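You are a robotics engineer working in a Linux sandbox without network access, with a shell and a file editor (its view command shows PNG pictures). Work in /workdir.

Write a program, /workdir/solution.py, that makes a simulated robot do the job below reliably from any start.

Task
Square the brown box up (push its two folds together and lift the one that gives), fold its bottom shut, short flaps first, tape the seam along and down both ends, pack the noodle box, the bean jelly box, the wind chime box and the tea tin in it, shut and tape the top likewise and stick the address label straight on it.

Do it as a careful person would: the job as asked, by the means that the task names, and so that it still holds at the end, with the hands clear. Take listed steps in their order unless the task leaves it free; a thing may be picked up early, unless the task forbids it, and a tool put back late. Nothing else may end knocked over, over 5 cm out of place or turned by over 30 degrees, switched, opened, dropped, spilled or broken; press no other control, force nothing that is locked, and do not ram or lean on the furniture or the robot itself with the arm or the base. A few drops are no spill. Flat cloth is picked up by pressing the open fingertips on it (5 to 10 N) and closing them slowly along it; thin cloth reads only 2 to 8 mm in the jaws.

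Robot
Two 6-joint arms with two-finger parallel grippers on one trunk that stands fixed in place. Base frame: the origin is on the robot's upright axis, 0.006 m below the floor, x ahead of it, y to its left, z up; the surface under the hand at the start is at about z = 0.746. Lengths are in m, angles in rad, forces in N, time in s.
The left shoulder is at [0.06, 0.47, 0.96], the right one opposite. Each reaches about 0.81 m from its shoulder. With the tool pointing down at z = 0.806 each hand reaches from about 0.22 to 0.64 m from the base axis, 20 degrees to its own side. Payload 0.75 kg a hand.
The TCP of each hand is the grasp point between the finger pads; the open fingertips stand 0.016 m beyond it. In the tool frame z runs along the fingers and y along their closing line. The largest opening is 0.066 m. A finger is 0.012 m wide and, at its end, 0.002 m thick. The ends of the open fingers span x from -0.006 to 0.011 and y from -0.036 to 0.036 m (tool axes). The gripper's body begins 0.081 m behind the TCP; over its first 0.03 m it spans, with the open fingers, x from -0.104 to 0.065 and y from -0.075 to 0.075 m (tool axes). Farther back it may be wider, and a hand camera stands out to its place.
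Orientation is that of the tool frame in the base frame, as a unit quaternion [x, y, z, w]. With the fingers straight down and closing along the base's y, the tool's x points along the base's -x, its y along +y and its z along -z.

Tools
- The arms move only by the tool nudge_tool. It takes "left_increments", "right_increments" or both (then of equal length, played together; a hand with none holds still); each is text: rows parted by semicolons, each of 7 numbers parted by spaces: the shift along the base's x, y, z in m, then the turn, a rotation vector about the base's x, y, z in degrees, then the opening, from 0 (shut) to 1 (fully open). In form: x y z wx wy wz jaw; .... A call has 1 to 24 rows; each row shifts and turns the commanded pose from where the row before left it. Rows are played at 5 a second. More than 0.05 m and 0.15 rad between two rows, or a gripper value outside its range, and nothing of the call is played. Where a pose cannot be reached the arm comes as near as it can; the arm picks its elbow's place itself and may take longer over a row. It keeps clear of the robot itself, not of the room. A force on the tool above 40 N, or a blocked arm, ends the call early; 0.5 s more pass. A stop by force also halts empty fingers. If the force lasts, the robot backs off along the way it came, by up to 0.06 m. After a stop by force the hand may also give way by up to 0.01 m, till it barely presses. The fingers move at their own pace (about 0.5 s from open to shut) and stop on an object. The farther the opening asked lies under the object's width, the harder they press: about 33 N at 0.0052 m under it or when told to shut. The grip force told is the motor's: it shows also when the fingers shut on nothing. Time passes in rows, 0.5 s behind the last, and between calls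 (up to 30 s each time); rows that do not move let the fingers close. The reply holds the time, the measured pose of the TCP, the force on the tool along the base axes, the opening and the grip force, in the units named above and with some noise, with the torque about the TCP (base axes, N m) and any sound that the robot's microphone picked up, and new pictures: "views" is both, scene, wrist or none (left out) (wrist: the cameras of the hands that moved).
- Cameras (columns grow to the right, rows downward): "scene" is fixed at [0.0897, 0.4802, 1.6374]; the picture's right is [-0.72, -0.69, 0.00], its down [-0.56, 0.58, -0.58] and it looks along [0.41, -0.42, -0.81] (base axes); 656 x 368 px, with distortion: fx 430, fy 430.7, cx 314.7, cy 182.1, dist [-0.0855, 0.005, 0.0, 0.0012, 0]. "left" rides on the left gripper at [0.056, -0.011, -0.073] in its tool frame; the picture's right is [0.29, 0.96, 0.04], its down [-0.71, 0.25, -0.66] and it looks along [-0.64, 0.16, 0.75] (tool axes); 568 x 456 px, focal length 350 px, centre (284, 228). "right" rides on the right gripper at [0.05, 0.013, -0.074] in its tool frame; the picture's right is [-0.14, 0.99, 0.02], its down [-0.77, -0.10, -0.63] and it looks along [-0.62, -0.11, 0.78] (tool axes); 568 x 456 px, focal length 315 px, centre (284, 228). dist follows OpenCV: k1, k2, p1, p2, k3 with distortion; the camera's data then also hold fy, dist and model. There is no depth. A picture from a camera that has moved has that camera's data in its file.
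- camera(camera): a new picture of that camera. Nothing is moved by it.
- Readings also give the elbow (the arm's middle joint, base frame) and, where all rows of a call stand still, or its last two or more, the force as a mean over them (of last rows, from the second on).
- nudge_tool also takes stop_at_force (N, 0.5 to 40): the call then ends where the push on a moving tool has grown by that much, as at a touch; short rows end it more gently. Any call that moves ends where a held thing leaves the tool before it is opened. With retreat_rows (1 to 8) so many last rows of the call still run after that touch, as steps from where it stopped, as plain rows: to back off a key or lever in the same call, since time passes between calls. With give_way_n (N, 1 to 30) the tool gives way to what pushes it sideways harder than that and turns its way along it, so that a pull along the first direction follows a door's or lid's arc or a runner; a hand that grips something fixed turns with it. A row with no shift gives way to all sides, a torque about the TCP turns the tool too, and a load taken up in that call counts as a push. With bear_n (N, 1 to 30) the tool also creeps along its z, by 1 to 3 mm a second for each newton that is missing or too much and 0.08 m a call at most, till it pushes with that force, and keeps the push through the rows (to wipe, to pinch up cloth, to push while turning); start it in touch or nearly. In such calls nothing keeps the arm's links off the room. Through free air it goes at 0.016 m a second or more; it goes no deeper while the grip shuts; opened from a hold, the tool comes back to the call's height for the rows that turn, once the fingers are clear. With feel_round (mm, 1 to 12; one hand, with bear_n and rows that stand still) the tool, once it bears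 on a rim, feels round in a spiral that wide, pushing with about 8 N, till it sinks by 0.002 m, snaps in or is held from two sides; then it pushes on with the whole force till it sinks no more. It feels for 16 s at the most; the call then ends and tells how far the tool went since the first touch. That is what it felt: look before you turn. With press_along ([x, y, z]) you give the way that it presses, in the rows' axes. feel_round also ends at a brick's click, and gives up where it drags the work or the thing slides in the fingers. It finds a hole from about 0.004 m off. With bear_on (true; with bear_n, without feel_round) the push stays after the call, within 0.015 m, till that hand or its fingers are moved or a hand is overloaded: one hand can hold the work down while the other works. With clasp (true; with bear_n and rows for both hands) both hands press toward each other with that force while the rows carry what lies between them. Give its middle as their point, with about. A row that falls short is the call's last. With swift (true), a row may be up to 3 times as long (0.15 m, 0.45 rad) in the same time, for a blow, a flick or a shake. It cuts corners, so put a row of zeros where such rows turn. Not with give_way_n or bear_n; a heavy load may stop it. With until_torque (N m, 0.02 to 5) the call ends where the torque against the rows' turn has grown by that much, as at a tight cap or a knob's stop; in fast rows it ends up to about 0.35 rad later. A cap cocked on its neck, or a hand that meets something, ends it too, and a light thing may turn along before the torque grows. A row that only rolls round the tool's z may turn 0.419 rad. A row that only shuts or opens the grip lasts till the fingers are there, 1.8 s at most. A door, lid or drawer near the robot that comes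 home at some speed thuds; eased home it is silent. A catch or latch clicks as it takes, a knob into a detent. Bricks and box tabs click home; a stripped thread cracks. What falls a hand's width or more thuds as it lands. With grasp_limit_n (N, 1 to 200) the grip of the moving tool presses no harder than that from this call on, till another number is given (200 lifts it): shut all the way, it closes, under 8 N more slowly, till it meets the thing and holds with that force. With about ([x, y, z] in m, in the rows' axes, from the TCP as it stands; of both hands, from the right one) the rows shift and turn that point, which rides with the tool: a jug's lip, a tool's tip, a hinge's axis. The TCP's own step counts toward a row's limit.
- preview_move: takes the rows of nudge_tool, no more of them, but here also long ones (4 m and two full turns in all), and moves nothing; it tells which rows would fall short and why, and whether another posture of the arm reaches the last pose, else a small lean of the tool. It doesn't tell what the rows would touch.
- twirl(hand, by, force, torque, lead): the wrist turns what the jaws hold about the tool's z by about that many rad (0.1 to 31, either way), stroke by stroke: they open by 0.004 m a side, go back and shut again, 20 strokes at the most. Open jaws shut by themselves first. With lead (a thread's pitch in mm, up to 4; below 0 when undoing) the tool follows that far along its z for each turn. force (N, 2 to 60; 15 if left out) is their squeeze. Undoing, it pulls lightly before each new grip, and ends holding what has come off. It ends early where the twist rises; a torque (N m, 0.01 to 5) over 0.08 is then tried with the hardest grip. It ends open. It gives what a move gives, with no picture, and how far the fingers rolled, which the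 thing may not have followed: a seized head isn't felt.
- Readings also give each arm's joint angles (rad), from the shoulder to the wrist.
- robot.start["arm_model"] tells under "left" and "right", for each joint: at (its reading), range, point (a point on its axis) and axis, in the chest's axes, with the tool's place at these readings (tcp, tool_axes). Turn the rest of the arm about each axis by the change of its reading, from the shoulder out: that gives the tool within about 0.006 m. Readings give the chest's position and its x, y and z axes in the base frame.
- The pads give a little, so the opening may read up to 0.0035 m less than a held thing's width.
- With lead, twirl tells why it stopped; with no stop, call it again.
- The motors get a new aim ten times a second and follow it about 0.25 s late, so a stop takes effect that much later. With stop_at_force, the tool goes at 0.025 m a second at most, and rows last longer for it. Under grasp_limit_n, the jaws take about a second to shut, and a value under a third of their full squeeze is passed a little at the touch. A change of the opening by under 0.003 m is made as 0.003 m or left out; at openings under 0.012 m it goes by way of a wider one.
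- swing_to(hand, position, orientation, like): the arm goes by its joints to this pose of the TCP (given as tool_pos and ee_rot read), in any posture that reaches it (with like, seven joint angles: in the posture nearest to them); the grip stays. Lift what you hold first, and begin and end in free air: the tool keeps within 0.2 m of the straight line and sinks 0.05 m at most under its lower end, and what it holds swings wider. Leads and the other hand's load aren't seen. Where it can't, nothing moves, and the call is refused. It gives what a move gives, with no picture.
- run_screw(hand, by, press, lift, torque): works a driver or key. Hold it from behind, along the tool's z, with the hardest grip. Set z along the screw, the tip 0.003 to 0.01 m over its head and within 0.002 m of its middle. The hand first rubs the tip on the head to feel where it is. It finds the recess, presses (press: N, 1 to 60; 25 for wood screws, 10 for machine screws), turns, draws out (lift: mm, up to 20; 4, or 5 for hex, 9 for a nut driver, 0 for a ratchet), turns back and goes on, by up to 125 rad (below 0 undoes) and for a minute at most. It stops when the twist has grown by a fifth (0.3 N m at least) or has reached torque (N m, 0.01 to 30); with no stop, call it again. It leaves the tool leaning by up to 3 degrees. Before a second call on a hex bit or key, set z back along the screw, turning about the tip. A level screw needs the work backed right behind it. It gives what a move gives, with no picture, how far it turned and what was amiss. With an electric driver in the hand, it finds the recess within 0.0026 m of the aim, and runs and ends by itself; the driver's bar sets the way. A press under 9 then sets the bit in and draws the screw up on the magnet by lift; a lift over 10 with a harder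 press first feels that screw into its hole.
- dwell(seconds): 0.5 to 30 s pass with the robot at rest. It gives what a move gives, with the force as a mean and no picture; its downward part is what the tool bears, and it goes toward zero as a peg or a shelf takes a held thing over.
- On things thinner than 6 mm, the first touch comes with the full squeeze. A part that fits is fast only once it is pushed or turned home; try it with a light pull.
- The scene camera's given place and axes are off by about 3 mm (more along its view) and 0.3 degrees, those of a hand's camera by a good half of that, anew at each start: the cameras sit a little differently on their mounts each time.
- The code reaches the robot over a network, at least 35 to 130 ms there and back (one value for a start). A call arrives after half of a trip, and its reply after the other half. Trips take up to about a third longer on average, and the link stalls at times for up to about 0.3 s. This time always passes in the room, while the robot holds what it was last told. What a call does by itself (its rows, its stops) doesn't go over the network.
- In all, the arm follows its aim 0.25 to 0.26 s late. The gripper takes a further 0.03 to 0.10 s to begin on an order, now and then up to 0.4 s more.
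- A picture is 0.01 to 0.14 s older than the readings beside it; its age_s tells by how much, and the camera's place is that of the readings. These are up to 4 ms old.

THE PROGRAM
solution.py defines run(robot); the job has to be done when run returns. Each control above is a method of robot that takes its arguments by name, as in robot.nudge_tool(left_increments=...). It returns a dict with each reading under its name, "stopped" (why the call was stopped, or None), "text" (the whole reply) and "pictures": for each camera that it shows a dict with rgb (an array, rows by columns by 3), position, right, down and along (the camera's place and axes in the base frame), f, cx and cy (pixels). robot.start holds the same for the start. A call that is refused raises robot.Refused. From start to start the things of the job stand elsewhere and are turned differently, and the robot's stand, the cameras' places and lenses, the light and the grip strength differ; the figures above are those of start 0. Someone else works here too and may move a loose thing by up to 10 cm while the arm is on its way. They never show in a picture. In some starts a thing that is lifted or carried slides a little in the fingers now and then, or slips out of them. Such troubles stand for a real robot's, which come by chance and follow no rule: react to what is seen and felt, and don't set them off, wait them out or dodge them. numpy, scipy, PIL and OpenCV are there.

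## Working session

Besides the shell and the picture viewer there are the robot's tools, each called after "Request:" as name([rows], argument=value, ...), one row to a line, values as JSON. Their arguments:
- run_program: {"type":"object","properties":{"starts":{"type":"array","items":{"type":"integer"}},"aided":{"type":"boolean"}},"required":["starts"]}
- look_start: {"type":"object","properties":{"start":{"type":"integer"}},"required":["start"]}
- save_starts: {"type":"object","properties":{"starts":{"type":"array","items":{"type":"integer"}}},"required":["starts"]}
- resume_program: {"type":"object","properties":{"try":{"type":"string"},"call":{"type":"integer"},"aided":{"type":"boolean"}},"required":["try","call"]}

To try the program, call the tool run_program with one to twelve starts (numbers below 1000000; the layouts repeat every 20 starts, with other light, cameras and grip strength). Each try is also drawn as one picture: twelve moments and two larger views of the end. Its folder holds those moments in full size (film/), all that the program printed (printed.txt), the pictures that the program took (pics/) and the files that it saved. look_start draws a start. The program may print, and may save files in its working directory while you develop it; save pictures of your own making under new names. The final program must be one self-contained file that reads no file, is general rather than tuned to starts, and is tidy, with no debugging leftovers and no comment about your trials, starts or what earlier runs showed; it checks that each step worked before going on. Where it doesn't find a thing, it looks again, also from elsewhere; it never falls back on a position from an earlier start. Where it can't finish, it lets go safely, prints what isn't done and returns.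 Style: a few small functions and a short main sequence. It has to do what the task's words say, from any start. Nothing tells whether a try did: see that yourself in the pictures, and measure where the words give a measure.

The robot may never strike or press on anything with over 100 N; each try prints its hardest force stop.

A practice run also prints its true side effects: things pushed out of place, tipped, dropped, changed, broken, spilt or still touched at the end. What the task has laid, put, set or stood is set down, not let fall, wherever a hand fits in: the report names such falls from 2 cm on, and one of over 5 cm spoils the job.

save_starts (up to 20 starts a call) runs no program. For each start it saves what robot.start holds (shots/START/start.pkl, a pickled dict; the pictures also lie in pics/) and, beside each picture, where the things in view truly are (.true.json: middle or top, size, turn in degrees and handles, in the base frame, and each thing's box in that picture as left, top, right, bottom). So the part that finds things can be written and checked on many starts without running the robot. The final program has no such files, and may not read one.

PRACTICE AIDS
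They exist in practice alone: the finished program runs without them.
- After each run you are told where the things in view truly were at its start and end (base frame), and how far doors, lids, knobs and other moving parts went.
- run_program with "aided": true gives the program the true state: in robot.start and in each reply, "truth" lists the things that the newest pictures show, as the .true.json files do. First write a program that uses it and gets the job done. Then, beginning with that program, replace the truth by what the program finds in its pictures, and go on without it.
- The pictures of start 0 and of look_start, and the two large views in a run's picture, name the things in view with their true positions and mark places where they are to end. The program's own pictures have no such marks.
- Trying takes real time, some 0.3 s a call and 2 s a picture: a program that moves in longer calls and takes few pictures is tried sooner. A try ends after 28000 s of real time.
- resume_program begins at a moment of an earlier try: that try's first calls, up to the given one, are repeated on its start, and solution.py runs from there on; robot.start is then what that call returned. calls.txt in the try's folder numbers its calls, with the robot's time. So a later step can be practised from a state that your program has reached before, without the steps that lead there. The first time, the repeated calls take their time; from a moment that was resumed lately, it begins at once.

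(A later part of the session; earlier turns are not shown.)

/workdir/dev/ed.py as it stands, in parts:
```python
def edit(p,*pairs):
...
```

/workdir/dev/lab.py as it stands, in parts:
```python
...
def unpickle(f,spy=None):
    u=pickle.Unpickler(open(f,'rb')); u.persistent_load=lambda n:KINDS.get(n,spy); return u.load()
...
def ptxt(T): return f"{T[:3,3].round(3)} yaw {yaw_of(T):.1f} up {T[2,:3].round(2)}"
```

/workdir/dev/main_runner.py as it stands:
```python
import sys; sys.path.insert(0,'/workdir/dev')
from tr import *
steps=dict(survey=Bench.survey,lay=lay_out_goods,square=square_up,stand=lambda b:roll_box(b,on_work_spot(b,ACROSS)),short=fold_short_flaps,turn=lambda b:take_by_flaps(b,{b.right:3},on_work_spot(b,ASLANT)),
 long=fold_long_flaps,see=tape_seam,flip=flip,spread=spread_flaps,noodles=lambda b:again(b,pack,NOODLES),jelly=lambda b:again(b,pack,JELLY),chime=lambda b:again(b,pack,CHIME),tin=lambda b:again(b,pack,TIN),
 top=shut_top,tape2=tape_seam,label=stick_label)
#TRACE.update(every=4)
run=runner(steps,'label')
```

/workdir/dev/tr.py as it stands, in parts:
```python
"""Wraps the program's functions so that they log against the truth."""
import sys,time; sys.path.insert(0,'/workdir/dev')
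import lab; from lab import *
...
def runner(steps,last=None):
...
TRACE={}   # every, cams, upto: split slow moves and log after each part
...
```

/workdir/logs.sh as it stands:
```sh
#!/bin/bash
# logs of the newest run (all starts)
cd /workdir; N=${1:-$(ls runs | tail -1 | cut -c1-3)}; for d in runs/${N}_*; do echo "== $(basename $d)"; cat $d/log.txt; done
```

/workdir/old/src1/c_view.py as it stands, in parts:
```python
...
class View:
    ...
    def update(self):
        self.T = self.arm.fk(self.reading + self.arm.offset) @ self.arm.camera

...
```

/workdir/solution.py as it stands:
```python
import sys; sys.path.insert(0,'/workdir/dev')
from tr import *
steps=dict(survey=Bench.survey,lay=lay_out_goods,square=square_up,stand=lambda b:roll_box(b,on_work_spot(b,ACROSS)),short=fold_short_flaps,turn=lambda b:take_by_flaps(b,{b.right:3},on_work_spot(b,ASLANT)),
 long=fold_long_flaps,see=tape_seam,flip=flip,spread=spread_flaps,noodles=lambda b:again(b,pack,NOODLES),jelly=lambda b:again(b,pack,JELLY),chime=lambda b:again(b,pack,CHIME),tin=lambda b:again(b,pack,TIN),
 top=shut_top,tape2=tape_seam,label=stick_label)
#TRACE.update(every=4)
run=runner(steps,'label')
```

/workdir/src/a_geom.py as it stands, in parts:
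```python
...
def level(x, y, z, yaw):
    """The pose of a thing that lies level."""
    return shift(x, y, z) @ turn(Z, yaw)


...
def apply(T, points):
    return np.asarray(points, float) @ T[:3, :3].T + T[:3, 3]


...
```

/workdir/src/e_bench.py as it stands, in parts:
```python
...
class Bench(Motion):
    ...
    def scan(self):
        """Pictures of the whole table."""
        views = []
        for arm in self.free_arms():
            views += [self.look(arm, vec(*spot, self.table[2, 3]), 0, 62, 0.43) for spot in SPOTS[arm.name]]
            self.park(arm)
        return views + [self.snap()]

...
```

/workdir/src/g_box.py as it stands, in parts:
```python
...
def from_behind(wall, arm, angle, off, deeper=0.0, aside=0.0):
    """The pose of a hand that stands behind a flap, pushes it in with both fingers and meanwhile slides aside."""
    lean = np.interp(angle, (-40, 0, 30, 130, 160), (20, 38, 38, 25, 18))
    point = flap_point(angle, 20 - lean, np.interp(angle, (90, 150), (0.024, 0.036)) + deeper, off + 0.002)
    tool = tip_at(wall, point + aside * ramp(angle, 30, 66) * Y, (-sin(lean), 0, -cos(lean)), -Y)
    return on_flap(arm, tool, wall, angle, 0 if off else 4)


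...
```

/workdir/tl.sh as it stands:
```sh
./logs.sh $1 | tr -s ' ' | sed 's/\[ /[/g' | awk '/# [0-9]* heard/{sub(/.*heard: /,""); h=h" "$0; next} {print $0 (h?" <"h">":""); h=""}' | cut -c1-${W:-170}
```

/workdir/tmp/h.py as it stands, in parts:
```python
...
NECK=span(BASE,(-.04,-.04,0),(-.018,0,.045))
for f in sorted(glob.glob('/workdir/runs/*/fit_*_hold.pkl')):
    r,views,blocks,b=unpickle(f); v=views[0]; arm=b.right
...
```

View /workdir/tmp/a.png

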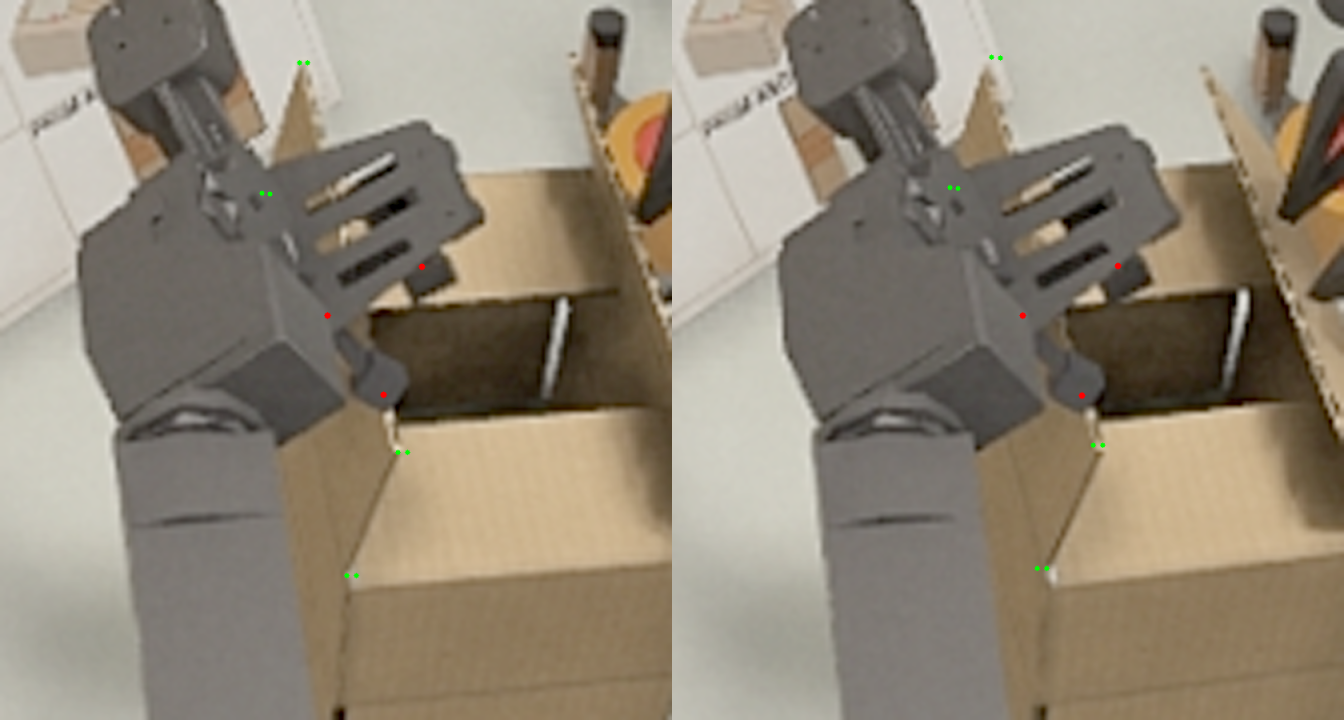

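```bash
cd /workdir && cat > mk.sh <<'E'
#!/bin/bash
# mk.sh LASTSTEP 'extra python' : writes solution.py
cd /workdir; { head -n -1 dev/main_runner.py; echo "import tr"; echo "$2"; echo "run=runner(steps,'${1:-label}')"; } > solution.py
E
chmod +x mk.sh
./mk.sh square "
tr.VERBOSE=True
old=lab.prepare
def new(*a,**k):
    r=old(*a,**k); TRACE.update(every=1,show=lambda m,T,c,r:show_fold(m,T,c,r)+str(r['left_contact_force']),upto=8); return r
lab.prepare=new"
```

```text
(no output)
```

Request:
resume_program(try="117_start1", call=63, aided=true)

```text
start 1: the program ran to its end; ended at 162 s after 32 calls; force stops 1, the hardest at 40 N; side effects: the hand isn't clear of gift box; picture: runs/118_start1/film.png
truly, at the start (base frame, m): brown box middle [0.499, 0.057, 0.747], turned -86.0 degrees; noodle box middle [0.493, 0.346, 0.76], turned 167.0 degrees; bean jelly box middle [0.432, 0.219, 0.759], turned -113.0 degrees; wind chime box middle [0.355, 0.475, 0.771], turned -110.0 degrees; tea tin middle [0.43, -0.266, 0.778], turned -92.0 degrees; address label middle [0.63, 0.298, 0.82], turned -86.0 degrees; brown box back bottom flap middle [0.42, -0.109, 0.756], turned to 0.0 degrees (shut 90.0, open 0.0); brown box front bottom flap middle [0.407, 0.05, 0.747], turned to 0.0 degrees (shut 90.0, open 0.0); brown box left bottom flap middle [0.409, 0.086, 0.753], turned to 0.0 degrees (shut 90.0, open 0.0); brown box back wall middle [0.511, -0.102, 0.756], turned to 178.0 degrees (shut 90.0, open 0.0); brown box left wall middle [0.496, 0.092, 0.753], turned to 2.0 degrees (shut 90.0, open 0.0); brown box back top flap middle [0.602, -0.095, 0.756], turned to 0.0 degrees (shut 90.0, open 0.0); brown box left top flap middle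 [0.583, 0.099, 0.753], turned to 0.0 degrees (shut 90.0, open 0.0); brown box front top flap middle [0.59, 0.064, 0.747], turned to 0.0 degrees (shut 90.0, open 0.0); label feeder middle [0.656, 0.3, 0.782], turned -86.0 degrees; magazine bundle middle [0.526, 0.564, 0.763], turned -86.0 degrees
truly, at the end (base frame, m): brown box middle [0.499, 0.057, 0.747], turned -86.0 degrees; noodle box middle [0.493, 0.346, 0.76], turned 167.0 degrees; brown box inside top [0.454, 0.054, 0.828], turned -86.0 degrees; bean jelly box middle [0.372, 0.329, 0.759], turned -113.0 degrees; wind chime box middle [0.355, 0.475, 0.771], turned -110.0 degrees; tea tin middle [0.43, -0.266, 0.778], turned -92.0 degrees; address label middle [0.63, 0.298, 0.82], turned -86.0 degrees; brown box right wall middle [0.514, -0.137, 0.749], turned to 2.0 degrees (shut 90.0, open 0.0); brown box left wall middle [0.496, 0.092, 0.753], turned to 2.0 degrees (shut 90.0, open 0.0); brown box right bottom flap middle [0.426, -0.144, 0.749], turned to -0.0 degrees (shut 90.0, open 0.0); brown box left bottom flap middle [0.409, 0.086, 0.753], turned to 0.0 degrees (shut 90.0, open 0.0); brown box back wall middle [0.511, -0.102, 0.756], turned to 178.0 degrees (shut 90.0, open 0.0); brown box left top flap middle [0.583, 0.099, 0.753], turned to 0.0 degrees (shut 90.0, open 0.0); red tape gun middle [0.56, -0.364, 0.774], turned 47.0 degrees; brown box right top flap middle [0.601, -0.13, 0.749], turned to -0.0 degrees (shut 90.0, open 0.0); brown box back bottom flap middle [0.42, -0.109, 0.756], turned to 0.0 degrees (shut 90.0, open 0.0)
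truly, parts that move: brown box back bottom flap turns from 90 (shut) to 0 (open) degrees: 0 at the start, 0 to 0 on the way, 0 at the end; brown box front bottom flap turns from 90 (shut) to 0 (open) degrees: 0 at the start, 0 to 0 on the way, 0 at the end; brown box left bottom flap turns from 90 (shut) to 0 (open) degrees: 0 at the start, 0 to 0 on the way, 0 at the end; brown box back wall turns from 90 (shut) to 0 (open) degrees: 178 at the start, 178 to 178 on the way, 178 at the end; brown box left wall turns from 90 (shut) to 0 (open) degrees: 2 at the start, 2 to 2 on the way, 2 at the end; brown box back top flap turns from 90 (shut) to 0 (open) degrees: 0 at the start, 0 to 0 on the way, 0 at the end; brown box left top flap turns from 90 (shut) to 0 (open) degrees: 0 at the start, 0 to 0 on the way, 0 at the end; brown box front top flap turns from 90 (shut) to 0 (open) degrees: 0 at the start, 0 to 0 on the way, 0 at the end
```

```bash
cd /workdir && W=220 ./tl.sh
```

```text
== 118_start1
 set aside bean jelly box
 locate jelly [-1 5 1] 0.91 near
 plan left 0.04 open=0.0571 spin=180 pitc=0 roll=0 
 close jelly [-2 4 1] z1 [90] change [-0.6 -0.2]
 by [-0.063 0.109]
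 plan left 0.06 open=0.04 alon=0 firs=15 back=15 
 plan right 0.10 open=0 alon=-0.015 firs=15 back=0 
 1/2 #88 c=2.0 fold [0.49 0.172] z [3.6 9.1] tips-fold [-13.3 -1.2 112.5] e[-0. -2. -0.] [5.2 -12.2 114.6] e[1. 0. 1.] F [8, -8] tilt -0.00[-12.1, 7.6, 2.2]
 2/2 #91 c=2.0 fold [0.49 0.172] z [3.6 9.1] tips-fold [-13.4 -3.7 30.2] e[-3. -2. 1.] [3.6 -12.5 31. ] e[1. 2. 0.] F [-2, 1] tilt -0.00[2.2, -2.2, 6.2]
 1/2 #94 c=2.0 fold [0.49 0.172] z [3.6 9.1] tips-fold [-13.4 -2.7 5.8] e[-2. -2. 8.] [4.4 -12.6 -1.7] e[0. 1. -0.] F [7, 1] tilt -0.00[-7.3, 6.7, 23.6]
 # 95 stopped in row 4 (left hand): the force on the tool passed its limit at 40 N (the readings are from after the stop); the commanded pose is now the measured one
 ! 95 a move was cut short: stopped in row 4 (left hand): the force on the tool passed its limit at 40 N (the readings are from after the stop); the command
FAIL Blocked('a move was cut short: stopped in row 4 (left hand): the force on the tool passed its limit at 40 N (the readings are from after the stop); the commanded pose is now the measured one') square_up:101><genexpr
```

```bash
cd /workdir && cat >> dev/tr.py <<'E'
def after_prepare(nth=1,**opts):
    old=lab.prepare; n=[0]
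    def new(*a,**k):
        TRACE.clear(); r=old(*a,**k); n[0]+=1
        if n[0]>=nth: TRACE.update(opts)
        return r
    lab.prepare=new
E
./mk.sh stand "
tr.VERBOSE=True
after_prepare(every=1,upto=15)"
```

```text
(no output)
```

Request:
resume_program(try="117_start5", call=154, aided=true)

```text
start 5: the program ran to its end; ended at 381 s after 67 calls; force stops 0; side effects: gift box right is still touched; gift box left is still touched; picture: runs/119_start5/film.png
truly, at the start (base frame, m): brown box middle [0.371, -0.024, 0.744], turned -70.0 degrees; noodle box middle [0.457, 0.28, 0.758], turned 175.0 degrees; brown box inside top [0.329, -0.039, 0.826], turned -70.0 degrees; bean jelly box middle [0.356, 0.148, 0.757], turned -86.0 degrees; tea tin middle [0.279, -0.338, 0.776], turned -95.0 degrees; address label middle [0.564, 0.249, 0.818], turned -120.0 degrees; label feeder middle [0.586, 0.236, 0.78], turned -120.0 degrees; brown box back bottom flap middle [0.34, -0.205, 0.754], turned to 0.0 degrees (shut 90.0, open 0.0); brown box back wall middle [0.426, -0.174, 0.754], turned to 178.0 degrees (shut 90.0, open 0.0); brown box front bottom flap middle [0.285, -0.055, 0.744], turned to 0.0 degrees (shut 90.0, open 0.0); magazine bundle middle [0.512, 0.474, 0.759], turned -85.0 degrees; brown box left bottom flap middle [0.277, -0.021, 0.751], turned to 0.0 degrees (shut 90.0, open 0.0); brown box left wall middle [0.359, 0.009, 0.751], turned to 2.0 degrees (shut 90.0, open 0.0); brown box back top flap middle [0.512, -0.143, 0.754], turned to 0.0 degrees (shut 90.0, open 0.0); brown box front top flap middle [0.457, 0.007, 0.744], turned to 0.0 degrees (shut 90.0, open 0.0); brown box left top flap middle [0.441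, 0.039, 0.751], turned to 0.0 degrees (shut 90.0, open 0.0)
truly, at the end (base frame, m): brown box middle [0.357, -0.022, 0.875], turned -86.0 degrees; noodle box middle [0.457, 0.28, 0.758], turned 175.0 degrees; brown box inside top [0.439, -0.017, 0.92], turned -86.0 degrees; bean jelly box middle [0.34, 0.212, 0.757], turned -87.0 degrees; wind chime box middle [0.318, 0.316, 0.768], turned -117.0 degrees; tea tin middle [0.279, -0.338, 0.776], turned -95.0 degrees; address label middle [0.564, 0.249, 0.818], turned -120.0 degrees; brown box right wall middle [0.447, -0.14, 0.874], turned to 85.1 degrees (shut 90.0, open 0.0); brown box left wall middle [0.432, 0.093, 0.876], turned to 85.1 degrees (shut 90.0, open 0.0); brown box left bottom flap middle [0.432, 0.093, 0.964], turned to -0.0 degrees (shut 90.0, open 0.0); brown box right bottom flap middle [0.446, -0.141, 0.961], turned to -0.1 degrees (shut 90.0, open 0.0); brown box right top flap middle [0.446, -0.139, 0.786], turned to -0.1 degrees (shut 90.0, open 0.0); brown box left top flap middle [0.432, 0.094, 0.789], turned to -0.1 degrees (shut 90.0, open 0.0); brown box back wall middle [0.521, -0.025, 0.875], turned to 95.0 degrees (shut 90.0, open 0.0); brown box back bottom flap middle [0.521, -0.026, 0.966], turned to 0.1 degrees (shut 90.0, open 0.0); brown box back top flap middle [0.521, -0.024, 0.784], turned to 0.7 degrees (shut 90.0, open 0.0)
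truly, parts that move: brown box back bottom flap turns from 90 (shut) to 0 (open) degrees: 0 at the start, 0 to 0.1 on the way, 0.1 at the end; brown box back wall turns from 90 (shut) to 0 (open) degrees: 178 at the start, 45 to 178 on the way, 95 at the end; brown box front bottom flap turns from 90 (shut) to 0 (open) degrees: 0 at the start, 0 to 0.5 on the way, 0.2 at the end; brown box left bottom flap turns from 90 (shut) to 0 (open) degrees: 0 at the start, -0.1 to 0.1 on the way, -0 at the end; brown box left wall turns from 90 (shut) to 0 (open) degrees: 2 at the start, 2 to 135 on the way, 85.1 at the end; brown box back top flap turns from 90 (shut) to 0 (open) degrees: 0 at the start, 0 to 0.7 on the way, 0.7 at the end; brown box front top flap turns from 90 (shut) to 0 (open) degrees: 0 at the start, -0.1 to 0 on the way, 0 at the end; brown box left top flap turns from 90 (shut) to 0 (open) degrees: 0 at the start, -0.1 to 0 on the way, -0.1 at the end
```

```bash
cd /workdir && W=220 ./tl.sh | sed 's/ b\[.*\] t\[[^]]*\]//'
```

```text
== 119_start5
 set aside tape gun
 locate tape [0 1 0] 0.73 near
 plan right 0.04 open=0.04 spin=180 pitc=0 roll=0 
 close tape [-2 0 1] z2 [66] change [-2.1 -0.8]
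 by [-0.143 -0.082]
 plan left 0.09 open=0.056 slan=0 
 plan right 0.12 open=0.056 slan=75 
 1/17 #179 c=86 [0.443 -0.114 0.826] -71 [0. 1. -0.] l[2 2 1][4 -3 6] r[0 0 1][-15 -1 4]
 2/17 #182 c=86 [0.443 -0.114 0.826] -71 [0. 1. -0.] l[1 0 0][-5 8 10] r[0 2 0][-7 0 6]
 3/17 #185 c=89 [0.443 -0.11 0.828] -71 [0.02 1. 0. ] l[3 4 -1][-12 24 12] r[6 -12 0][11 -12 -9]
 4/17 #188 c=89 [0.443 -0.11 0.828] -71 [0.02 1. 0. ] l[3 4 -1][-12 24 11] r[6 -12 0][12 -11 -10]
 5/17 #191 c=89 [0.443 -0.11 0.828] -71 [0.02 1. 0. ] l[3 4 -1][-12 24 11] r[6 -12 0][11 -10 -8]
 6/17 #194 c=87 [0.443 -0.109 0.848] -70 [0.05 1. 0. ] l[3 3 -7][4 -2 -16] r[6 -12 0][18 -7 -9]
 7/17 #197 c=88 [0.442 -0.098 0.878] -72 [-0.01 0.97 0.22] l[4 4 -3][6 -3 -13] r[5 -12 -2][11 -10 -10]
 8/17 #200 c=87 [0.44 -0.084 0.9 ] -74 [-0.03 0.9 0.44] l[4 5 -4][-6 11 -11] r[5 -12 -3][19 -10 -10]
 9/17 #203 c=86 [0.441 -0.071 0.916] -77 [-0.04 0.78 0.62] l[5 6 -3][-5 10 -8] r[6 -12 -3][18 -8 -9]
 10/17 #206 c=86 [0.44 -0.06 0.924] -79 [-0.05 0.62 0.78] l[6 7 -3][-15 15 2] r[7 -13 -2][19 -9 -10]
 11/17 #209 c=85 [0.44 -0.047 0.922] -81 [-0.04 0.43 0.9 ] l[7 9 -3][-16 16 3] r[9 -12 -1][16 -10 -8]
 12/17 #212 c=85 [0.439 -0.036 0.912] -84 [-0.03 0.22 0.98] l[7 9 -3][-15 14 2] r[9 -13 -2][2 -12 3]
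 13/17 #215 c=85 [0.439 -0.024 0.895] -86 [-0.01 -0. 1. ] l[9 11 -2][-16 16 4] r[10 -13 -1][3 -13 4]
 14/17 #218 c=85 [0.439 -0.023 0.875] -86 [-0.01 0. 1. ] l[8 12 3][-13 14 8] r[10 -12 4][-12 -14 9]
 15/17 #221 c=85 [0.439 -0.023 0.875] -86 [-0.01 0. 1. ] l[8 12 3][-14 15 7] r[10 -12 4][-12 -14 9]
FAIL Trouble('trace over') roll_box:144>advance:148
```

```bash
cd /workdir && sed -n 176,190p runs/117_start5/calls.txt | tr '\n' ';'; echo; cat > dev/rd.py <<'E'
"""rd.py RUN first last : tips and forces from readings"""
import sys; sys.path.insert(0,'/workdir/dev')
from lab import *
d=glob.glob('/workdir/runs/'+sys.argv[1])[0]; b=unpickle(d+'/scan.pkl')[1]
for l in open(d+'/readings.txt'):
    v=np.array(l.split(),float)
    if int(sys.argv[2])<=v[0]<=int(sys.argv[3]):
        s=f'{int(v[0])} {v[1]}'
        for a,w in zip(b.arms,v[2:].reshape(2,13)):
            a.reading=np.delete(w[:7],2); s+=f" | {(apply(a.at,TIP[:3,3])*1e3).round().astype(int)} z{a.at[:3,2].round(2)} F{w[7:10].round().astype(int)}"+(f" q{a.q.round(2)}" if len(sys.argv)>4 else '')
        print(re.sub(r' +',' ',s))
E
python3 dev/rd.py 117_start5 177 186 q
```

```text
176 342.2 s nudge_tool;177 347.2 s nudge_tool;178 351.4 s nudge_tool;179 355.2 s nudge_tool;180 359.0 s nudge_tool;181 364.6 s nudge_tool;182 365.7 s dwell;183 365.8 s camera;184 369.9 s nudge_tool;185 371.0 s dwell;186 371.1 s camera;187 372.2 s dwell;188 372.3 s camera;189 372.9 s camera;190 373.9 s dwell;
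177 347.2 | [363 17 932] z[ 0.41 -0.91 0. ] F[ 4 -4 6] q[ 0.88 0.49 2.17 -0.31 -1.11 -1.43] | [ 482 -259 934] z[-0.29 0.95 -0.09] F[-15 0 4] q[ 0.01 0.75 1.48 1.32 1.74 -2.53]
178 351.4 | [376 0 918] z[ 0.37 -0.93 -0.04] F[ 4 -1 -13] q[ 0.86 0.54 2.07 -0.4 -1.03 -1.21] | [ 471 -216 907] z[-0.29 0.95 -0.07] F[ 19 -10 -9] q[ 0.1 0.8 1.52 1.39 1.67 -2.43]
179 355.2 | [459 79 964] z[ 0.05 -0.99 -0.12] F[-16 17 3] q[ 0.43 0.52 1.78 -1.34 -1.13 0.6 ] | [ 476 -155 930] z[-0.13 0.99 -0.01] F[ 3 -13 3] q[ 0.22 0.73 1.62 1.63 1.49 -1.27]
180 359.0 | [478 121 998] z[ 0.01 -1. -0.09] F[-1 0 -9] q[ 0.31 0.49 1.7 -1.45 -1.26 0.94] | [ 473 -168 973] z[-0.1 1. -0.03] F[ 9 3 -7] q[ 0.2 0.6 1.68 1.62 1.48 -0.96]
181 364.6 | [ 327 128 1074] z[ 0.18 -0.33 -0.93] F[ 2 -2 -6] q[ 0.87 -0.01 1.53 0.07 1.24 -0.09] | [ 474 -169 973] z[-0.09 1. -0.03] F[10 3 -7] q[ 0.19 0.6 1.68 1.62 1.48 -0.96]
182 365.7 | [ 325 128 1074] z[ 0.18 -0.33 -0.93] F[ 4 -2 -5] q[ 0.88 -0.01 1.53 0.07 1.25 -0.09] | [ 474 -169 973] z[-0.09 1. -0.03] F[11 3 -7] q[ 0.19 0.6 1.68 1.62 1.48 -0.96]
184 369.9 | [ 325 128 1074] z[ 0.18 -0.33 -0.93] F[ 3 -3 -6] q[ 0.88 -0.01 1.53 0.07 1.25 -0.09] | [ 317 -170 1075] z[ 0.15 0.36 -0.92] F[10 9 6] q[ 0.78 -0.14 1.67 0.16 1.23 -0.17]
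185 371.0 | [ 325 128 1074] z[ 0.18 -0.33 -0.93] F[ 3 -4 -6] q[ 0.88 -0.01 1.53 0.07 1.25 -0.09] | [ 317 -171 1075] z[ 0.16 0.35 -0.92] F[10 8 3] q[ 0.79 -0.14 1.67 0.14 1.23 -0.17]
```

```bash
cd /workdir && cat dev/peek.py; cp dev/peek.py solution.py
```

```text
import sys; sys.path.insert(0,'/workdir/dev')
from lab import *
def run(robot):
    ims=[]; T={}
    for c in('scene','left','right'):
        r=robot.camera(camera=c); im=np.asarray(r['pictures'][c]['rgb'])[...,::-1]; T.update({t['name']:t for t in r.get('truth',[])}); ims.append(cv2.resize(im,None,fx=368/len(im),fy=368/len(im),interpolation=cv2.INTER_AREA))
    cv2.imwrite('/workdir/tmp/a.png',np.hstack(ims))
    for n,t in T.items():
        if 'brown box ' not in n: log(n,t.get('centre'),t.get('yaw'),t.get('tilt'))
    log({k:v for k,v in robot.start.items() if 'tool_pos' in k or 'width' in k})
```

Request:
resume_program(try="117_start5", call=180, aided=true)

```text
start 5: the program ran to its end; ended at 359 s after 3 calls; force stops 0; side effects: none; picture: runs/120_start5/film.png
truly, at the start (base frame, m): brown box middle [0.371, -0.024, 0.744], turned -70.0 degrees; noodle box middle [0.457, 0.28, 0.758], turned 175.0 degrees; brown box inside top [0.329, -0.039, 0.826], turned -70.0 degrees; bean jelly box middle [0.356, 0.148, 0.757], turned -86.0 degrees; tea tin middle [0.279, -0.338, 0.776], turned -95.0 degrees; address label middle [0.564, 0.249, 0.818], turned -120.0 degrees; label feeder middle [0.586, 0.236, 0.78], turned -120.0 degrees; brown box back bottom flap middle [0.34, -0.205, 0.754], turned to 0.0 degrees (shut 90.0, open 0.0); brown box back wall middle [0.426, -0.174, 0.754], turned to 178.0 degrees (shut 90.0, open 0.0); brown box front bottom flap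 middle [0.285, -0.055, 0.744], turned to 0.0 degrees (shut 90.0, open 0.0); magazine bundle middle [0.512, 0.474, 0.759], turned -85.0 degrees; brown box left bottom flap middle [0.277, -0.021, 0.751], turned to 0.0 degrees (shut 90.0, open 0.0); brown box left wall middle [0.359, 0.009, 0.751], turned to 2.0 degrees (shut 90.0, open 0.0); brown box back top flap middle [0.512, -0.143, 0.754], turned to 0.0 degrees (shut 90.0, open 0.0); brown box front top flap middle [0.457, 0.007, 0.744], turned to 0.0 degrees (shut 90.0, open 0.0); brown box left top flap middle [0.441, 0.039, 0.751], turned to 0.0 degrees (shut 90.0, open 0.0)
truly, at the end (base frame, m): brown box middle [0.354, -0.021, 0.874], turned -88.0 degrees; noodle box middle [0.457, 0.28, 0.758], turned 175.0 degrees; brown box inside top [0.436, -0.018, 0.918], turned -88.0 degrees; bean jelly box middle [0.34, 0.212, 0.757], turned -87.0 degrees; wind chime box middle [0.318, 0.316, 0.768], turned -117.0 degrees; tea tin middle [0.279, -0.338, 0.776], turned -95.0 degrees; address label middle [0.564, 0.249, 0.818], turned -120.0 degrees; brown box right bottom flap middle [0.44, -0.14, 0.961], turned to -0.1 degrees (shut 90.0, open 0.0); brown box left bottom flap middle [0.431, 0.093, 0.961], turned to -0.1 degrees (shut 90.0, open 0.0); brown box right wall middle [0.44, -0.14, 0.874], turned to 86.2 degrees (shut 90.0, open 0.0); brown box left wall middle [0.431, 0.093, 0.874], turned to 86.2 degrees (shut 90.0, open 0.0); brown box back bottom flap middle [0.517, -0.025, 0.965], turned to 0.1 degrees (shut 90.0, open 0.0); brown box back wall middle [0.517, -0.025, 0.874], turned to 93.8 degrees (shut 90.0, open 0.0); brown box right top flap middle [0.44, -0.14, 0.786], turned to -0.1 degrees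 (shut 90.0, open 0.0); brown box front bottom flap middle [0.354, -0.021, 0.965], turned to 0.2 degrees (shut 90.0, open 0.0); brown box left top flap middle [0.431, 0.093, 0.786], turned to -0.1 degrees (shut 90.0, open 0.0)
truly, parts that move: brown box back bottom flap turns from 90 (shut) to 0 (open) degrees: 0 at the start, 0 to 0.1 on the way, 0.1 at the end; brown box back wall turns from 90 (shut) to 0 (open) degrees: 178 at the start, 90.6 to 178 on the way, 93.8 at the end; brown box front bottom flap turns from 90 (shut) to 0 (open) degrees: 0 at the start, 0 to 0.2 on the way, 0.2 at the end; brown box left bottom flap turns from 90 (shut) to 0 (open) degrees: 0 at the start, -0.1 to 0 on the way, -0.1 at the end; brown box left wall turns from 90 (shut) to 0 (open) degrees: 2 at the start, 2 to 89.4 on the way, 86.2 at the end; brown box back top flap turns from 90 (shut) to 0 (open) degrees: 0 at the start, 0 to 0.4 on the way, 0.4 at the end; brown box front top flap turns from 90 (shut) to 0 (open) degrees: 0 at the start, 0 to 0 on the way, 0 at the end; brown box left top flap turns from 90 (shut) to 0 (open) degrees: 0 at the start, -0.1 to 0 on the way, -0.1 at the end
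```

```bash
cd /workdir && cat > tmp/t.py <<'E'
import sys; sys.path.insert(0,'/workdir/dev')
from lab import *
d='/workdir/runs/117_start5'
r,views,blocks,b=unpickle(sorted(glob.glob(d+'/fit_*box.pkl'))[-1])
print(sorted(glob.glob(d+'/fit_*box.pkl')))
print(ptxt(b.box.T),b.box.corner)
E
python3 tmp/t.py; sed -n 186,215p runs/117_start5/calls.txt | tr '\n' ';'; python3 dev/rd.py 117_start5 190 205
```

```text
['/workdir/runs/117_start5/fit_120_box.pkl', '/workdir/runs/117_start5/fit_152_box.pkl', '/workdir/runs/117_start5/fit_188_box.pkl', '/workdir/runs/117_start5/fit_212_box.pkl']
[ 0.425 -0.018  0.875] yaw -27.3 up [0. 0. 1.] 66.28068995410092
186 371.1 s camera;187 372.2 s dwell;188 372.3 s camera;189 372.9 s camera;190 373.9 s dwell;191 376.9 s nudge_tool;192 379.6 s nudge_tool;193 384.3 s nudge_tool;194 388.9 s nudge_tool;195 398.5 s dwell;196 401.7 s nudge_tool;197 404.4 s nudge_tool;198 405.5 s dwell;199 405.6 s camera;200 408.4 s nudge_tool;201 409.5 s dwell;202 409.5 s camera;203 410.6 s dwell;204 410.7 s camera;205 413.9 s nudge_tool;206 415.0 s dwell;207 415.0 s camera;208 417.6 s nudge_tool;209 418.6 s dwell;210 418.7 s camera;211 419.8 s dwell;212 419.9 s camera;213 429.1 s camera;214 432.5 s nudge_tool;190 373.9 | [ 325 128 1074] z[ 0.18 -0.33 -0.93] F[ 3 -3 -6] | [ 317 -171 1075] z[ 0.16 0.35 -0.92] F[10 8 4]
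191 376.9 | [429 135 976] z[-0.02 -0.58 -0.81] F[-14 9 -2] | [ 317 -171 1075] z[ 0.16 0.35 -0.92] F[10 8 4]
192 379.6 | [430 135 976] z[-0.01 -0.58 -0.81] F[-14 8 -2] | [ 438 -180 976] z[ 0.02 0.58 -0.82] F[-13 -5 -2]
193 384.3 | [426 60 971] z[-0.03 -0.6 -0.8 ] F[-15 13 -3] | [ 437 -129 941] z[ 0.01 0.61 -0.79] F[-12 -8 0]
194 388.9 | [433 51 925] z[ 0.02 -0.43 -0.9 ] F[-7 5 29] | [ 444 -114 881] z[ 0.01 0.34 -0.94] F[-12 -7 -1]
195 398.5 | [433 53 925] z[ 0.02 -0.43 -0.9 ] F[-7 5 29] | [ 444 -114 881] z[ 0.01 0.34 -0.94] F[-12 -8 0]
196 401.7 | [431 78 989] z[-0.02 -0.58 -0.82] F[ 17 -13 1] | [ 440 -124 993] z[ 0.02 0.57 -0.82] F[14 9 1]
197 404.4 | [ 322 129 1074] z[ 0.18 -0.33 -0.93] F[ 10 -12 5] | [ 439 -125 992] z[ 0.02 0.57 -0.82] F[13 10 0]
198 405.5 | [ 322 129 1074] z[ 0.18 -0.33 -0.93] F[ 10 -13 6] | [ 439 -125 992] z[ 0.02 0.57 -0.82] F[14 10 -1]
200 408.4 | [ 322 129 1074] z[ 0.18 -0.33 -0.93] F[ 11 -12 6] | [ 315 -172 1075] z[ 0.15 0.36 -0.92] F[11 8 4]
201 409.5 | [ 322 129 1074] z[ 0.18 -0.33 -0.93] F[ 12 -13 5] | [ 314 -172 1074] z[ 0.15 0.35 -0.92] F[10 8 5]
203 410.6 | [ 322 129 1074] z[ 0.18 -0.33 -0.93] F[ 11 -13 6] | [ 314 -172 1074] z[ 0.15 0.35 -0.92] F[10 10 4]
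205 413.9 | [ 391 194 1040] z[ 0.06 -0.53 -0.85] F[ 1 -2 8] | [ 314 -172 1074] z[ 0.15 0.35 -0.92] F[10 8 5]
```

```bash
cd /workdir && ./mk.sh short "
tr.VERBOSE=True
after_prepare(every=1,upto=11)"
```

```text
(no output)
```

Request:
resume_program(try="117_start5", call=190, aided=true)

```text
start 5: the program ran to its end; ended at 405 s after 35 calls; force stops 0; side effects: gift box back bottom is still touched; gift box right bottom is still touched; gift box left bottom is still touched; gift box front bottom is still touched; picture: runs/121_start5/film.png
truly, at the start (base frame, m): brown box middle [0.371, -0.024, 0.744], turned -70.0 degrees; noodle box middle [0.457, 0.28, 0.758], turned 175.0 degrees; brown box inside top [0.329, -0.039, 0.826], turned -70.0 degrees; bean jelly box middle [0.356, 0.148, 0.757], turned -86.0 degrees; tea tin middle [0.279, -0.338, 0.776], turned -95.0 degrees; address label middle [0.564, 0.249, 0.818], turned -120.0 degrees; label feeder middle [0.586, 0.236, 0.78], turned -120.0 degrees; brown box back bottom flap middle [0.34, -0.205, 0.754], turned to 0.0 degrees (shut 90.0, open 0.0); brown box back wall middle [0.426, -0.174, 0.754], turned to 178.0 degrees (shut 90.0, open 0.0); brown box front bottom flap middle [0.285, -0.055, 0.744], turned to 0.0 degrees (shut 90.0, open 0.0); magazine bundle middle [0.512, 0.474, 0.759], turned -85.0 degrees; brown box left bottom flap middle [0.277, -0.021, 0.751], turned to 0.0 degrees (shut 90.0, open 0.0); brown box left wall middle [0.359, 0.009, 0.751], turned to 2.0 degrees (shut 90.0, open 0.0); brown box back top flap middle [0.512, -0.143, 0.754], turned to 0.0 degrees (shut 90.0, open 0.0); brown box front top flap middle [0.457, 0.007, 0.744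], turned to 0.0 degrees (shut 90.0, open 0.0); brown box left top flap middle [0.441, 0.039, 0.751], turned to 0.0 degrees (shut 90.0, open 0.0)
truly, at the end (base frame, m): brown box middle [0.329, -0.06, 0.886], turned -46.0 degrees; brown box inside top [0.387, 0.002, 0.926], turned -46.0 degrees; bean jelly box middle [0.34, 0.212, 0.757], turned -87.0 degrees; tea tin middle [0.279, -0.338, 0.776], turned -95.0 degrees; address label middle [0.564, 0.249, 0.818], turned -120.0 degrees; brown box right bottom flap middle [0.482, -0.104, 0.985], turned to 2.7 degrees (shut 90.0, open 0.0); brown box back bottom flap middle [0.48, 0.007, 0.976], turned to -1.4 degrees (shut 90.0, open 0.0); brown box right wall middle [0.486, -0.116, 0.899], turned to 65.4 degrees (shut 90.0, open 0.0); brown box left bottom flap middle [0.323, 0.061, 0.959], turned to 1.8 degrees (shut 90.0, open 0.0); brown box front bottom flap middle [0.325, -0.05, 0.976], turned to -0.9 degrees (shut 90.0, open 0.0); brown box back wall middle [0.483, -0.004, 0.886], turned to 114.6 degrees (shut 90.0, open 0.0); brown box left wall middle [0.326, 0.052, 0.872], turned to 65.4 degrees (shut 90.0, open 0.0); brown box right top flap middle [0.49, -0.126, 0.812], turned to -0.1 degrees (shut 90.0, open 0.0); brown box front top flap middle [0.333, -0.07, 0.795], turned to 0.1 degrees (shut 90.0, open 0.0); brown box back top flap middle [0.487, -0.015, 0.795], turned to 0.4 degrees (shut 90.0, open 0.0); brown box left top flap middle [0.33, 0.042, 0.786], turned to -0.1 degrees (shut 90.0, open 0.0)
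truly, parts that move: brown box back bottom flap turns from 90 (shut) to 0 (open) degrees: 0 at the start, -3.5 to 0.1 on the way, -1.4 at the end; brown box back wall turns from 90 (shut) to 0 (open) degrees: 178 at the start, 93.8 to 178 on the way, 114.6 at the end; brown box front bottom flap turns from 90 (shut) to 0 (open) degrees: 0 at the start, -1.1 to 0.2 on the way, -0.9 at the end; brown box left bottom flap turns from 90 (shut) to 0 (open) degrees: 0 at the start, -0.1 to 7.6 on the way, 1.8 at the end; brown box left wall turns from 90 (shut) to 0 (open) degrees: 2 at the start, 2 to 86.2 on the way, 65.4 at the end; brown box back top flap turns from 90 (shut) to 0 (open) degrees: 0 at the start, 0 to 0.4 on the way, 0.4 at the end; brown box front top flap turns from 90 (shut) to 0 (open) degrees: 0 at the start, 0 to 0.1 on the way, 0.1 at the end; brown box left top flap turns from 90 (shut) to 0 (open) degrees: 0 at the start, -0.1 to 0 on the way, -0.1 at the end
```

```bash
cd /workdir && W=220 ./tl.sh | sed 's/ t\[[^]]*\]//'
```

```text
== 121_start5
 plan left 0.04 open=0.066 
 plan right 0.02 open=0.066 
 1/23 #195 c=86 b[-0 0 -0 0] [0.436 -0.023 0.874] -88 [-0. 0. 1.] l[1 2 -1][-14 11 -2] r[1 -1 -1][-14 -6 -3]
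 2/23 #198 c=86 b[12 0 7 0] [0.436 -0.024 0.874] -88 [-0. 0. 1.] l[6 5 -3][-15 13 -2] r[4 -4 -2][-10 -11 -1]
 3/23 #201 c=61 b[7 -2 5 -1] [0.434 -0.013 0.874] -62 [-0. 0. 1.] l[4 3 -3][-14 12 -2] r[3 -3 -1][-13 -12 -1]
 4/23 #204 c=53 b[5 -1 4 -1] [0.413 -0.003 0.874] -51 [-0. 0. 1.] l[3 2 -2][-14 12 -3] r[1 -2 -2][-11 -10 -1]
 5/23 #207 c=67 b[3 -1 2 -1] [0.416 -0.013 0.874] -54 [-0. 0. 1.] l[2 2 -3][15 -11 -2] r[-1 1 -3][15 9 -2]
 6/23 #210 c=67 b[3 -1 2 -1] [0.416 -0.013 0.874] -54 [-0. 0. 1.] l[2 1 -5][-2 1 -10] r[0 0 -1][1 1 6]
 7/23 #213 c=64 b[3 -1 2 -1] [0.417 -0.019 0.874] -55 [-0. 0. 1.] l[3 2 -2][-14 11 -2] r[-1 -1 -1][-11 -8 0]
 8/23 #216 c=56 b[3 -1 3 -1] [0.413 -0.03 0.874] -52 [-0. 0. 1.] l[3 2 -1][-15 14 -2] r[-1 -1 -1][-11 -8 0]
 9/23 #219 c=49 b[3 -1 3 -1] [0.403 -0.039 0.874] -45 [0. 0. 1.] l[4 2 -1][-16 14 -3] r[-1 -1 -1][-11 -8 1]
 10/23 #222 c=64 b[3 -1 2 -1] [0.406 -0.035 0.875] -48 [0.01 -0. 1. ] l[3 2 -1][17 -12 1] r[-1 0 -4][14 8 -4]
 11/23 #225 c=65 b[3 -1 2 -1] [0.406 -0.032 0.886] -46 [0.11 -0.05 0.99] l[4 3 -2][13 -10 2] r[0 0 -4][1 0 -10]
FAIL Trouble('trace over') fold_short_flaps:249>advance:148
```

```bash
cd /workdir && python3 - <<'E'
import sys; sys.path.insert(0,'dev'); from ed import edit
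edit('g','''def from_behind(wall, arm, angle, off, deeper=0.0, aside=0.0):''','''def from_behind(wall, arm, angle, off, deeper=0.0, aside=0.0, first_leans=(20, 38)):''',
'''    lean = np.interp(angle, (-40, 0, 30, 130, 160), (20, 38, 38, 25, 18))''','''    lean = np.interp(angle, (-40, 0, 53, 130, 160), (*first_leans, 35, 25, 18))''',
'''    """Bend the short flaps of the empty box so far in that they stay level."""''','''    """Bend the short flaps of the empty box so far in that they stay level.

    The fingertips stand square on them. Else they would slide, and the open box shear between them.
    """''',
'''        hands = {bench.left: partial(from_behind, bench.box.rim(2)), bench.right: partial(from_behind, bench.box.rim(0))}''',
'''        hands = {arm: partial(from_behind, bench.box.rim(k), first_leans=(86, 86)) for arm, k in zip(bench.arms, (2, 0))}''')
E
```

```text
(no output)
```

Request:
resume_program(try="117_start5", call=190, aided=true)

```text
start 5: the program ran to its end; ended at 413 s after 35 calls; force stops 0; side effects: gift box left bottom is still touched; gift box back bottom is still touched; picture: runs/122_start5/film.png
truly, at the start (base frame, m): brown box middle [0.371, -0.024, 0.744], turned -70.0 degrees; noodle box middle [0.457, 0.28, 0.758], turned 175.0 degrees; brown box inside top [0.329, -0.039, 0.826], turned -70.0 degrees; bean jelly box middle [0.356, 0.148, 0.757], turned -86.0 degrees; tea tin middle [0.279, -0.338, 0.776], turned -95.0 degrees; address label middle [0.564, 0.249, 0.818], turned -120.0 degrees; label feeder middle [0.586, 0.236, 0.78], turned -120.0 degrees; brown box back bottom flap middle [0.34, -0.205, 0.754], turned to 0.0 degrees (shut 90.0, open 0.0); brown box back wall middle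 [0.426, -0.174, 0.754], turned to 178.0 degrees (shut 90.0, open 0.0); brown box front bottom flap middle [0.285, -0.055, 0.744], turned to 0.0 degrees (shut 90.0, open 0.0); magazine bundle middle [0.512, 0.474, 0.759], turned -85.0 degrees; brown box left bottom flap middle [0.277, -0.021, 0.751], turned to 0.0 degrees (shut 90.0, open 0.0); brown box left wall middle [0.359, 0.009, 0.751], turned to 2.0 degrees (shut 90.0, open 0.0); brown box back top flap middle [0.512, -0.143, 0.754], turned to 0.0 degrees (shut 90.0, open 0.0); brown box front top flap middle [0.457, 0.007, 0.744], turned to 0.0 degrees (shut 90.0, open 0.0); brown box left top flap middle [0.441, 0.039, 0.751], turned to 0.0 degrees (shut 90.0, open 0.0)
truly, at the end (base frame, m): brown box middle [0.382, -0.042, 0.874], turned -53.0 degrees; noodle box middle [0.457, 0.28, 0.758], turned 175.0 degrees; brown box inside top [0.447, 0.008, 0.918], turned -53.0 degrees; bean jelly box middle [0.34, 0.212, 0.757], turned -87.0 degrees; tea tin middle [0.279, -0.338, 0.776], turned -95.0 degrees; address label middle [0.564, 0.249, 0.818], turned -120.0 degrees; brown box left bottom flap middle [0.391, 0.072, 0.961], turned to 3.5 degrees (shut 90.0, open 0.0); brown box right bottom flap middle [0.529, -0.108, 0.961], turned to 5.3 degrees (shut 90.0, open 0.0); brown box front bottom flap middle [0.381, -0.043, 0.965], turned to -1.4 degrees (shut 90.0, open 0.0); brown box left wall middle [0.39, 0.074, 0.874], turned to 68.7 degrees (shut 90.0, open 0.0); brown box back bottom flap middle [0.539, 0.005, 0.965], turned to -1.5 degrees (shut 90.0, open 0.0); brown box right wall middle [0.531, -0.112, 0.874], turned to 68.7 degrees (shut 90.0, open 0.0); brown box back wall middle [0.538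, 0.005, 0.874], turned to 111.3 degrees (shut 90.0, open 0.0); brown box left top flap middle [0.39, 0.075, 0.786], turned to -0.1 degrees (shut 90.0, open 0.0); brown box right top flap middle [0.53, -0.112, 0.786], turned to -0.0 degrees (shut 90.0, open 0.0); brown box front top flap middle [0.382, -0.042, 0.783], turned to 0.4 degrees (shut 90.0, open 0.0)
truly, parts that move: brown box back bottom flap turns from 90 (shut) to 0 (open) degrees: 0 at the start, -4 to 0.1 on the way, -1.5 at the end; brown box back wall turns from 90 (shut) to 0 (open) degrees: 178 at the start, 93.8 to 178 on the way, 111.3 at the end; brown box front bottom flap turns from 90 (shut) to 0 (open) degrees: 0 at the start, -3.5 to 0.2 on the way, -1.4 at the end; brown box left bottom flap turns from 90 (shut) to 0 (open) degrees: 0 at the start, -0.1 to 15.8 on the way, 3.5 at the end; brown box left wall turns from 90 (shut) to 0 (open) degrees: 2 at the start, 2 to 86.2 on the way, 68.7 at the end; brown box back top flap turns from 90 (shut) to 0 (open) degrees: 0 at the start, 0 to 0 on the way, 0 at the end; brown box front top flap turns from 90 (shut) to 0 (open) degrees: 0 at the start, 0 to 0.4 on the way, 0.4 at the end; brown box left top flap turns from 90 (shut) to 0 (open) degrees: 0 at the start, -0.1 to 0 on the way, -0.1 at the end
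```

```bash
cd /workdir && W=220 ./tl.sh | sed 's/ t\[[^]]*\]//'; ./mk.sh see "
tr.VERBOSE=True
old=lab.run_tape
def new(b): TRACE.update(every=1,show=show_tape,cams=('scene','right'),upto=16); old(b)
lab.run_tape=new"
```

```text
== 122_start5
 plan left 0.06 open=0.066 
 plan right 0.05 open=0.066 
 1/23 #195 c=86 b[-0 0 -0 0] [0.435 -0.023 0.874] -88 [0. -0. 1.] l[1 0 -2][-12 8 3] r[1 -1 -5][-5 -4 -4]
 2/23 #198 c=86 b[9 0 5 0] [0.437 -0.023 0.876] -87 [0. 0.01 1. ] l[4 4 -4][0 4 -9] r[3 -3 -2][2 -4 -9]
 3/23 #201 c=72 b[12 -2 10 -1] [0.46 -0.015 0.874] -75 [-0. -0. 1.] l[4 4 -6][3 6 -10] r[8 -7 2][1 -7 -6]
 4/23 #204 c=70 b[17 -4 16 -4] [0.462 -0.011 0.874] -74 [0. -0. 1.] l[3 4 -7][4 8 -10] r[15 -15 4][-9 -21 3]
 5/23 #207 c=74 b[5 -2 4 -2] [0.459 -0.009 0.874] -76 [0. 0. 1.] l[2 0 -1][4 -3 6] r[-2 1 0][-1 1 5]
 6/23 #210 c=74 b[5 -2 4 -2] [0.459 -0.009 0.874] -76 [0. 0. 1.] l[3 0 -3][14 -9 -6] r[0 0 1][1 3 5]
 7/23 #213 c=71 b[5 -2 8 -2] [0.463 -0.016 0.874] -73 [-0. 0. 1.] l[4 3 -3][-2 4 -8] r[2 -1 0][1 -3 -8]
 8/23 #216 c=57 b[5 -2 7 -2] [0.456 -0.027 0.874] -59 [0. 0. 1.] l[2 2 -3][1 2 -9] r[1 -1 0][1 -2 -9]
 9/23 #219 c=51 b[5 -2 5 -2] [0.459 -0.036 0.874] -49 [0. -0. 1.] l[3 2 -1][-16 12 -2] r[1 -1 0][1 -2 -7]
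 10/23 #222 c=68 b[5 -2 4 -1] [0.461 -0.017 0.876] -52 [-0.02 0.01 1. ] l[2 2 0][4 -3 3] r[-1 1 -2][0 2 4]
 11/23 #225 c=69 b[5 -2 4 -1] [0.46 -0.019 0.874] -53 [0. -0. 1.] l[3 3 1][-2 -1 4] r[-1 1 0][1 -1 -6]
FAIL Trouble('trace over') fold_short_flaps:252>advance:148
```

Request:
resume_program(try="117_start4", call=199, aided=true)

```text
start 4: the program ran to its end; ended at 462 s after 73 calls; force stops 0; side effects: gift box back bottom is still touched; gift box front bottom is still touched; gift gun is still touched; picture: runs/123_start4/film.png
truly, at the start (base frame, m): brown box middle [0.475, 0.079, 0.742], turned -94.0 degrees; noodle box middle [0.447, 0.241, 0.756], turned -88.0 degrees; brown box inside top [0.431, 0.082, 0.823], turned -94.0 degrees; bean jelly box middle [0.513, 0.395, 0.755], turned -31.0 degrees; wind chime box middle [0.371, 0.489, 0.767], turned 61.0 degrees; tea tin middle [0.325, -0.253, 0.775], turned -92.0 degrees; address label middle [0.641, 0.298, 0.815], turned -94.0 degrees; brown box back bottom flap middle [0.373, -0.075, 0.751], turned to 0.0 degrees (shut 90.0, open 0.0); brown box back wall middle [0.464, -0.081, 0.751], turned to 178.0 degrees (shut 90.0, open 0.0); brown box front bottom flap middle [0.384, 0.085, 0.742], turned to 0.0 degrees (shut 90.0, open 0.0); brown box left bottom flap middle [0.39, 0.12, 0.748], turned to 0.0 degrees (shut 90.0, open 0.0); brown box left wall middle [0.478, 0.114, 0.748], turned to 2.0 degrees (shut 90.0, open 0.0); brown box back top flap middle [0.555, -0.087, 0.751], turned to 0.0 degrees (shut 90.0, open 0.0); brown box front top flap middle [0.566, 0.072, 0.742], turned to 0.0 degrees (shut 90.0, open 0.0); brown box left top flap middle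 [0.565, 0.108, 0.748], turned to 0.0 degrees (shut 90.0, open 0.0); red tape gun middle [0.482, -0.352, 0.769], turned 36.0 degrees
truly, at the end (base frame, m): brown box middle [0.406, -0.106, 0.871], turned -32.0 degrees; noodle box middle [0.433, 0.291, 0.756], turned -88.0 degrees; brown box inside top [0.45, -0.036, 0.916], turned -32.0 degrees; bean jelly box middle [0.513, 0.395, 0.755], turned -31.0 degrees; wind chime box middle [0.371, 0.489, 0.767], turned 61.0 degrees; tea tin middle [0.325, -0.254, 0.775], turned -92.0 degrees; address label middle [0.641, 0.298, 0.815], turned -94.0 degrees; brown box back bottom flap middle [0.466, 0.002, 0.922], turned to 90.3 degrees (shut 90.0, open 0.0); brown box left bottom flap middle [0.383, 0.007, 0.918], turned to 90.0 degrees (shut 90.0, open 0.0); brown box front bottom flap middle [0.428, -0.071, 0.922], turned to 90.3 degrees (shut 90.0, open 0.0); red tape gun middle [0.575, -0.119, 1.064], turned -38.0 degrees; brown box right bottom flap middle [0.511, -0.076, 0.918], turned to 90.0 degrees (shut 90.0, open 0.0); brown box left wall middle [0.348, 0.027, 0.871], turned to 92.3 degrees (shut 90.0, open 0.0); brown box right wall middle [0.546, -0.096, 0.871], turned to 92.3 degrees (shut 90.0, open 0.0); brown box left top flap middle [0.348, 0.027, 0.784], turned to -0.1 degrees (shut 90.0, open 0.0); brown box front top flap middle [0.407, -0.105, 0.78], turned to 0.8 degrees (shut 90.0, open 0.0)
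truly, parts that move: brown box back bottom flap turns from 90 (shut) to 0 (open) degrees: 0 at the start, 0 to 90.3 on the way, 90.3 at the end; brown box back wall turns from 90 (shut) to 0 (open) degrees: 178 at the start, 45 to 178 on the way, 87.7 at the end; brown box front bottom flap turns from 90 (shut) to 0 (open) degrees: 0 at the start, -1.2 to 90.3 on the way, 90.3 at the end; brown box left bottom flap turns from 90 (shut) to 0 (open) degrees: 0 at the start, -0.1 to 148.6 on the way, 90 at the end; brown box left wall turns from 90 (shut) to 0 (open) degrees: 2 at the start, 2 to 135 on the way, 92.3 at the end; brown box back top flap turns from 90 (shut) to 0 (open) degrees: 0 at the start, -0.4 to 2 on the way, -0.4 at the end; brown box front top flap turns from 90 (shut) to 0 (open) degrees: 0 at the start, 0 to 3 on the way, 0.8 at the end; brown box left top flap turns from 90 (shut) to 0 (open) degrees: 0 at the start, -0.1 to 0 on the way, -0.1 at the end
```

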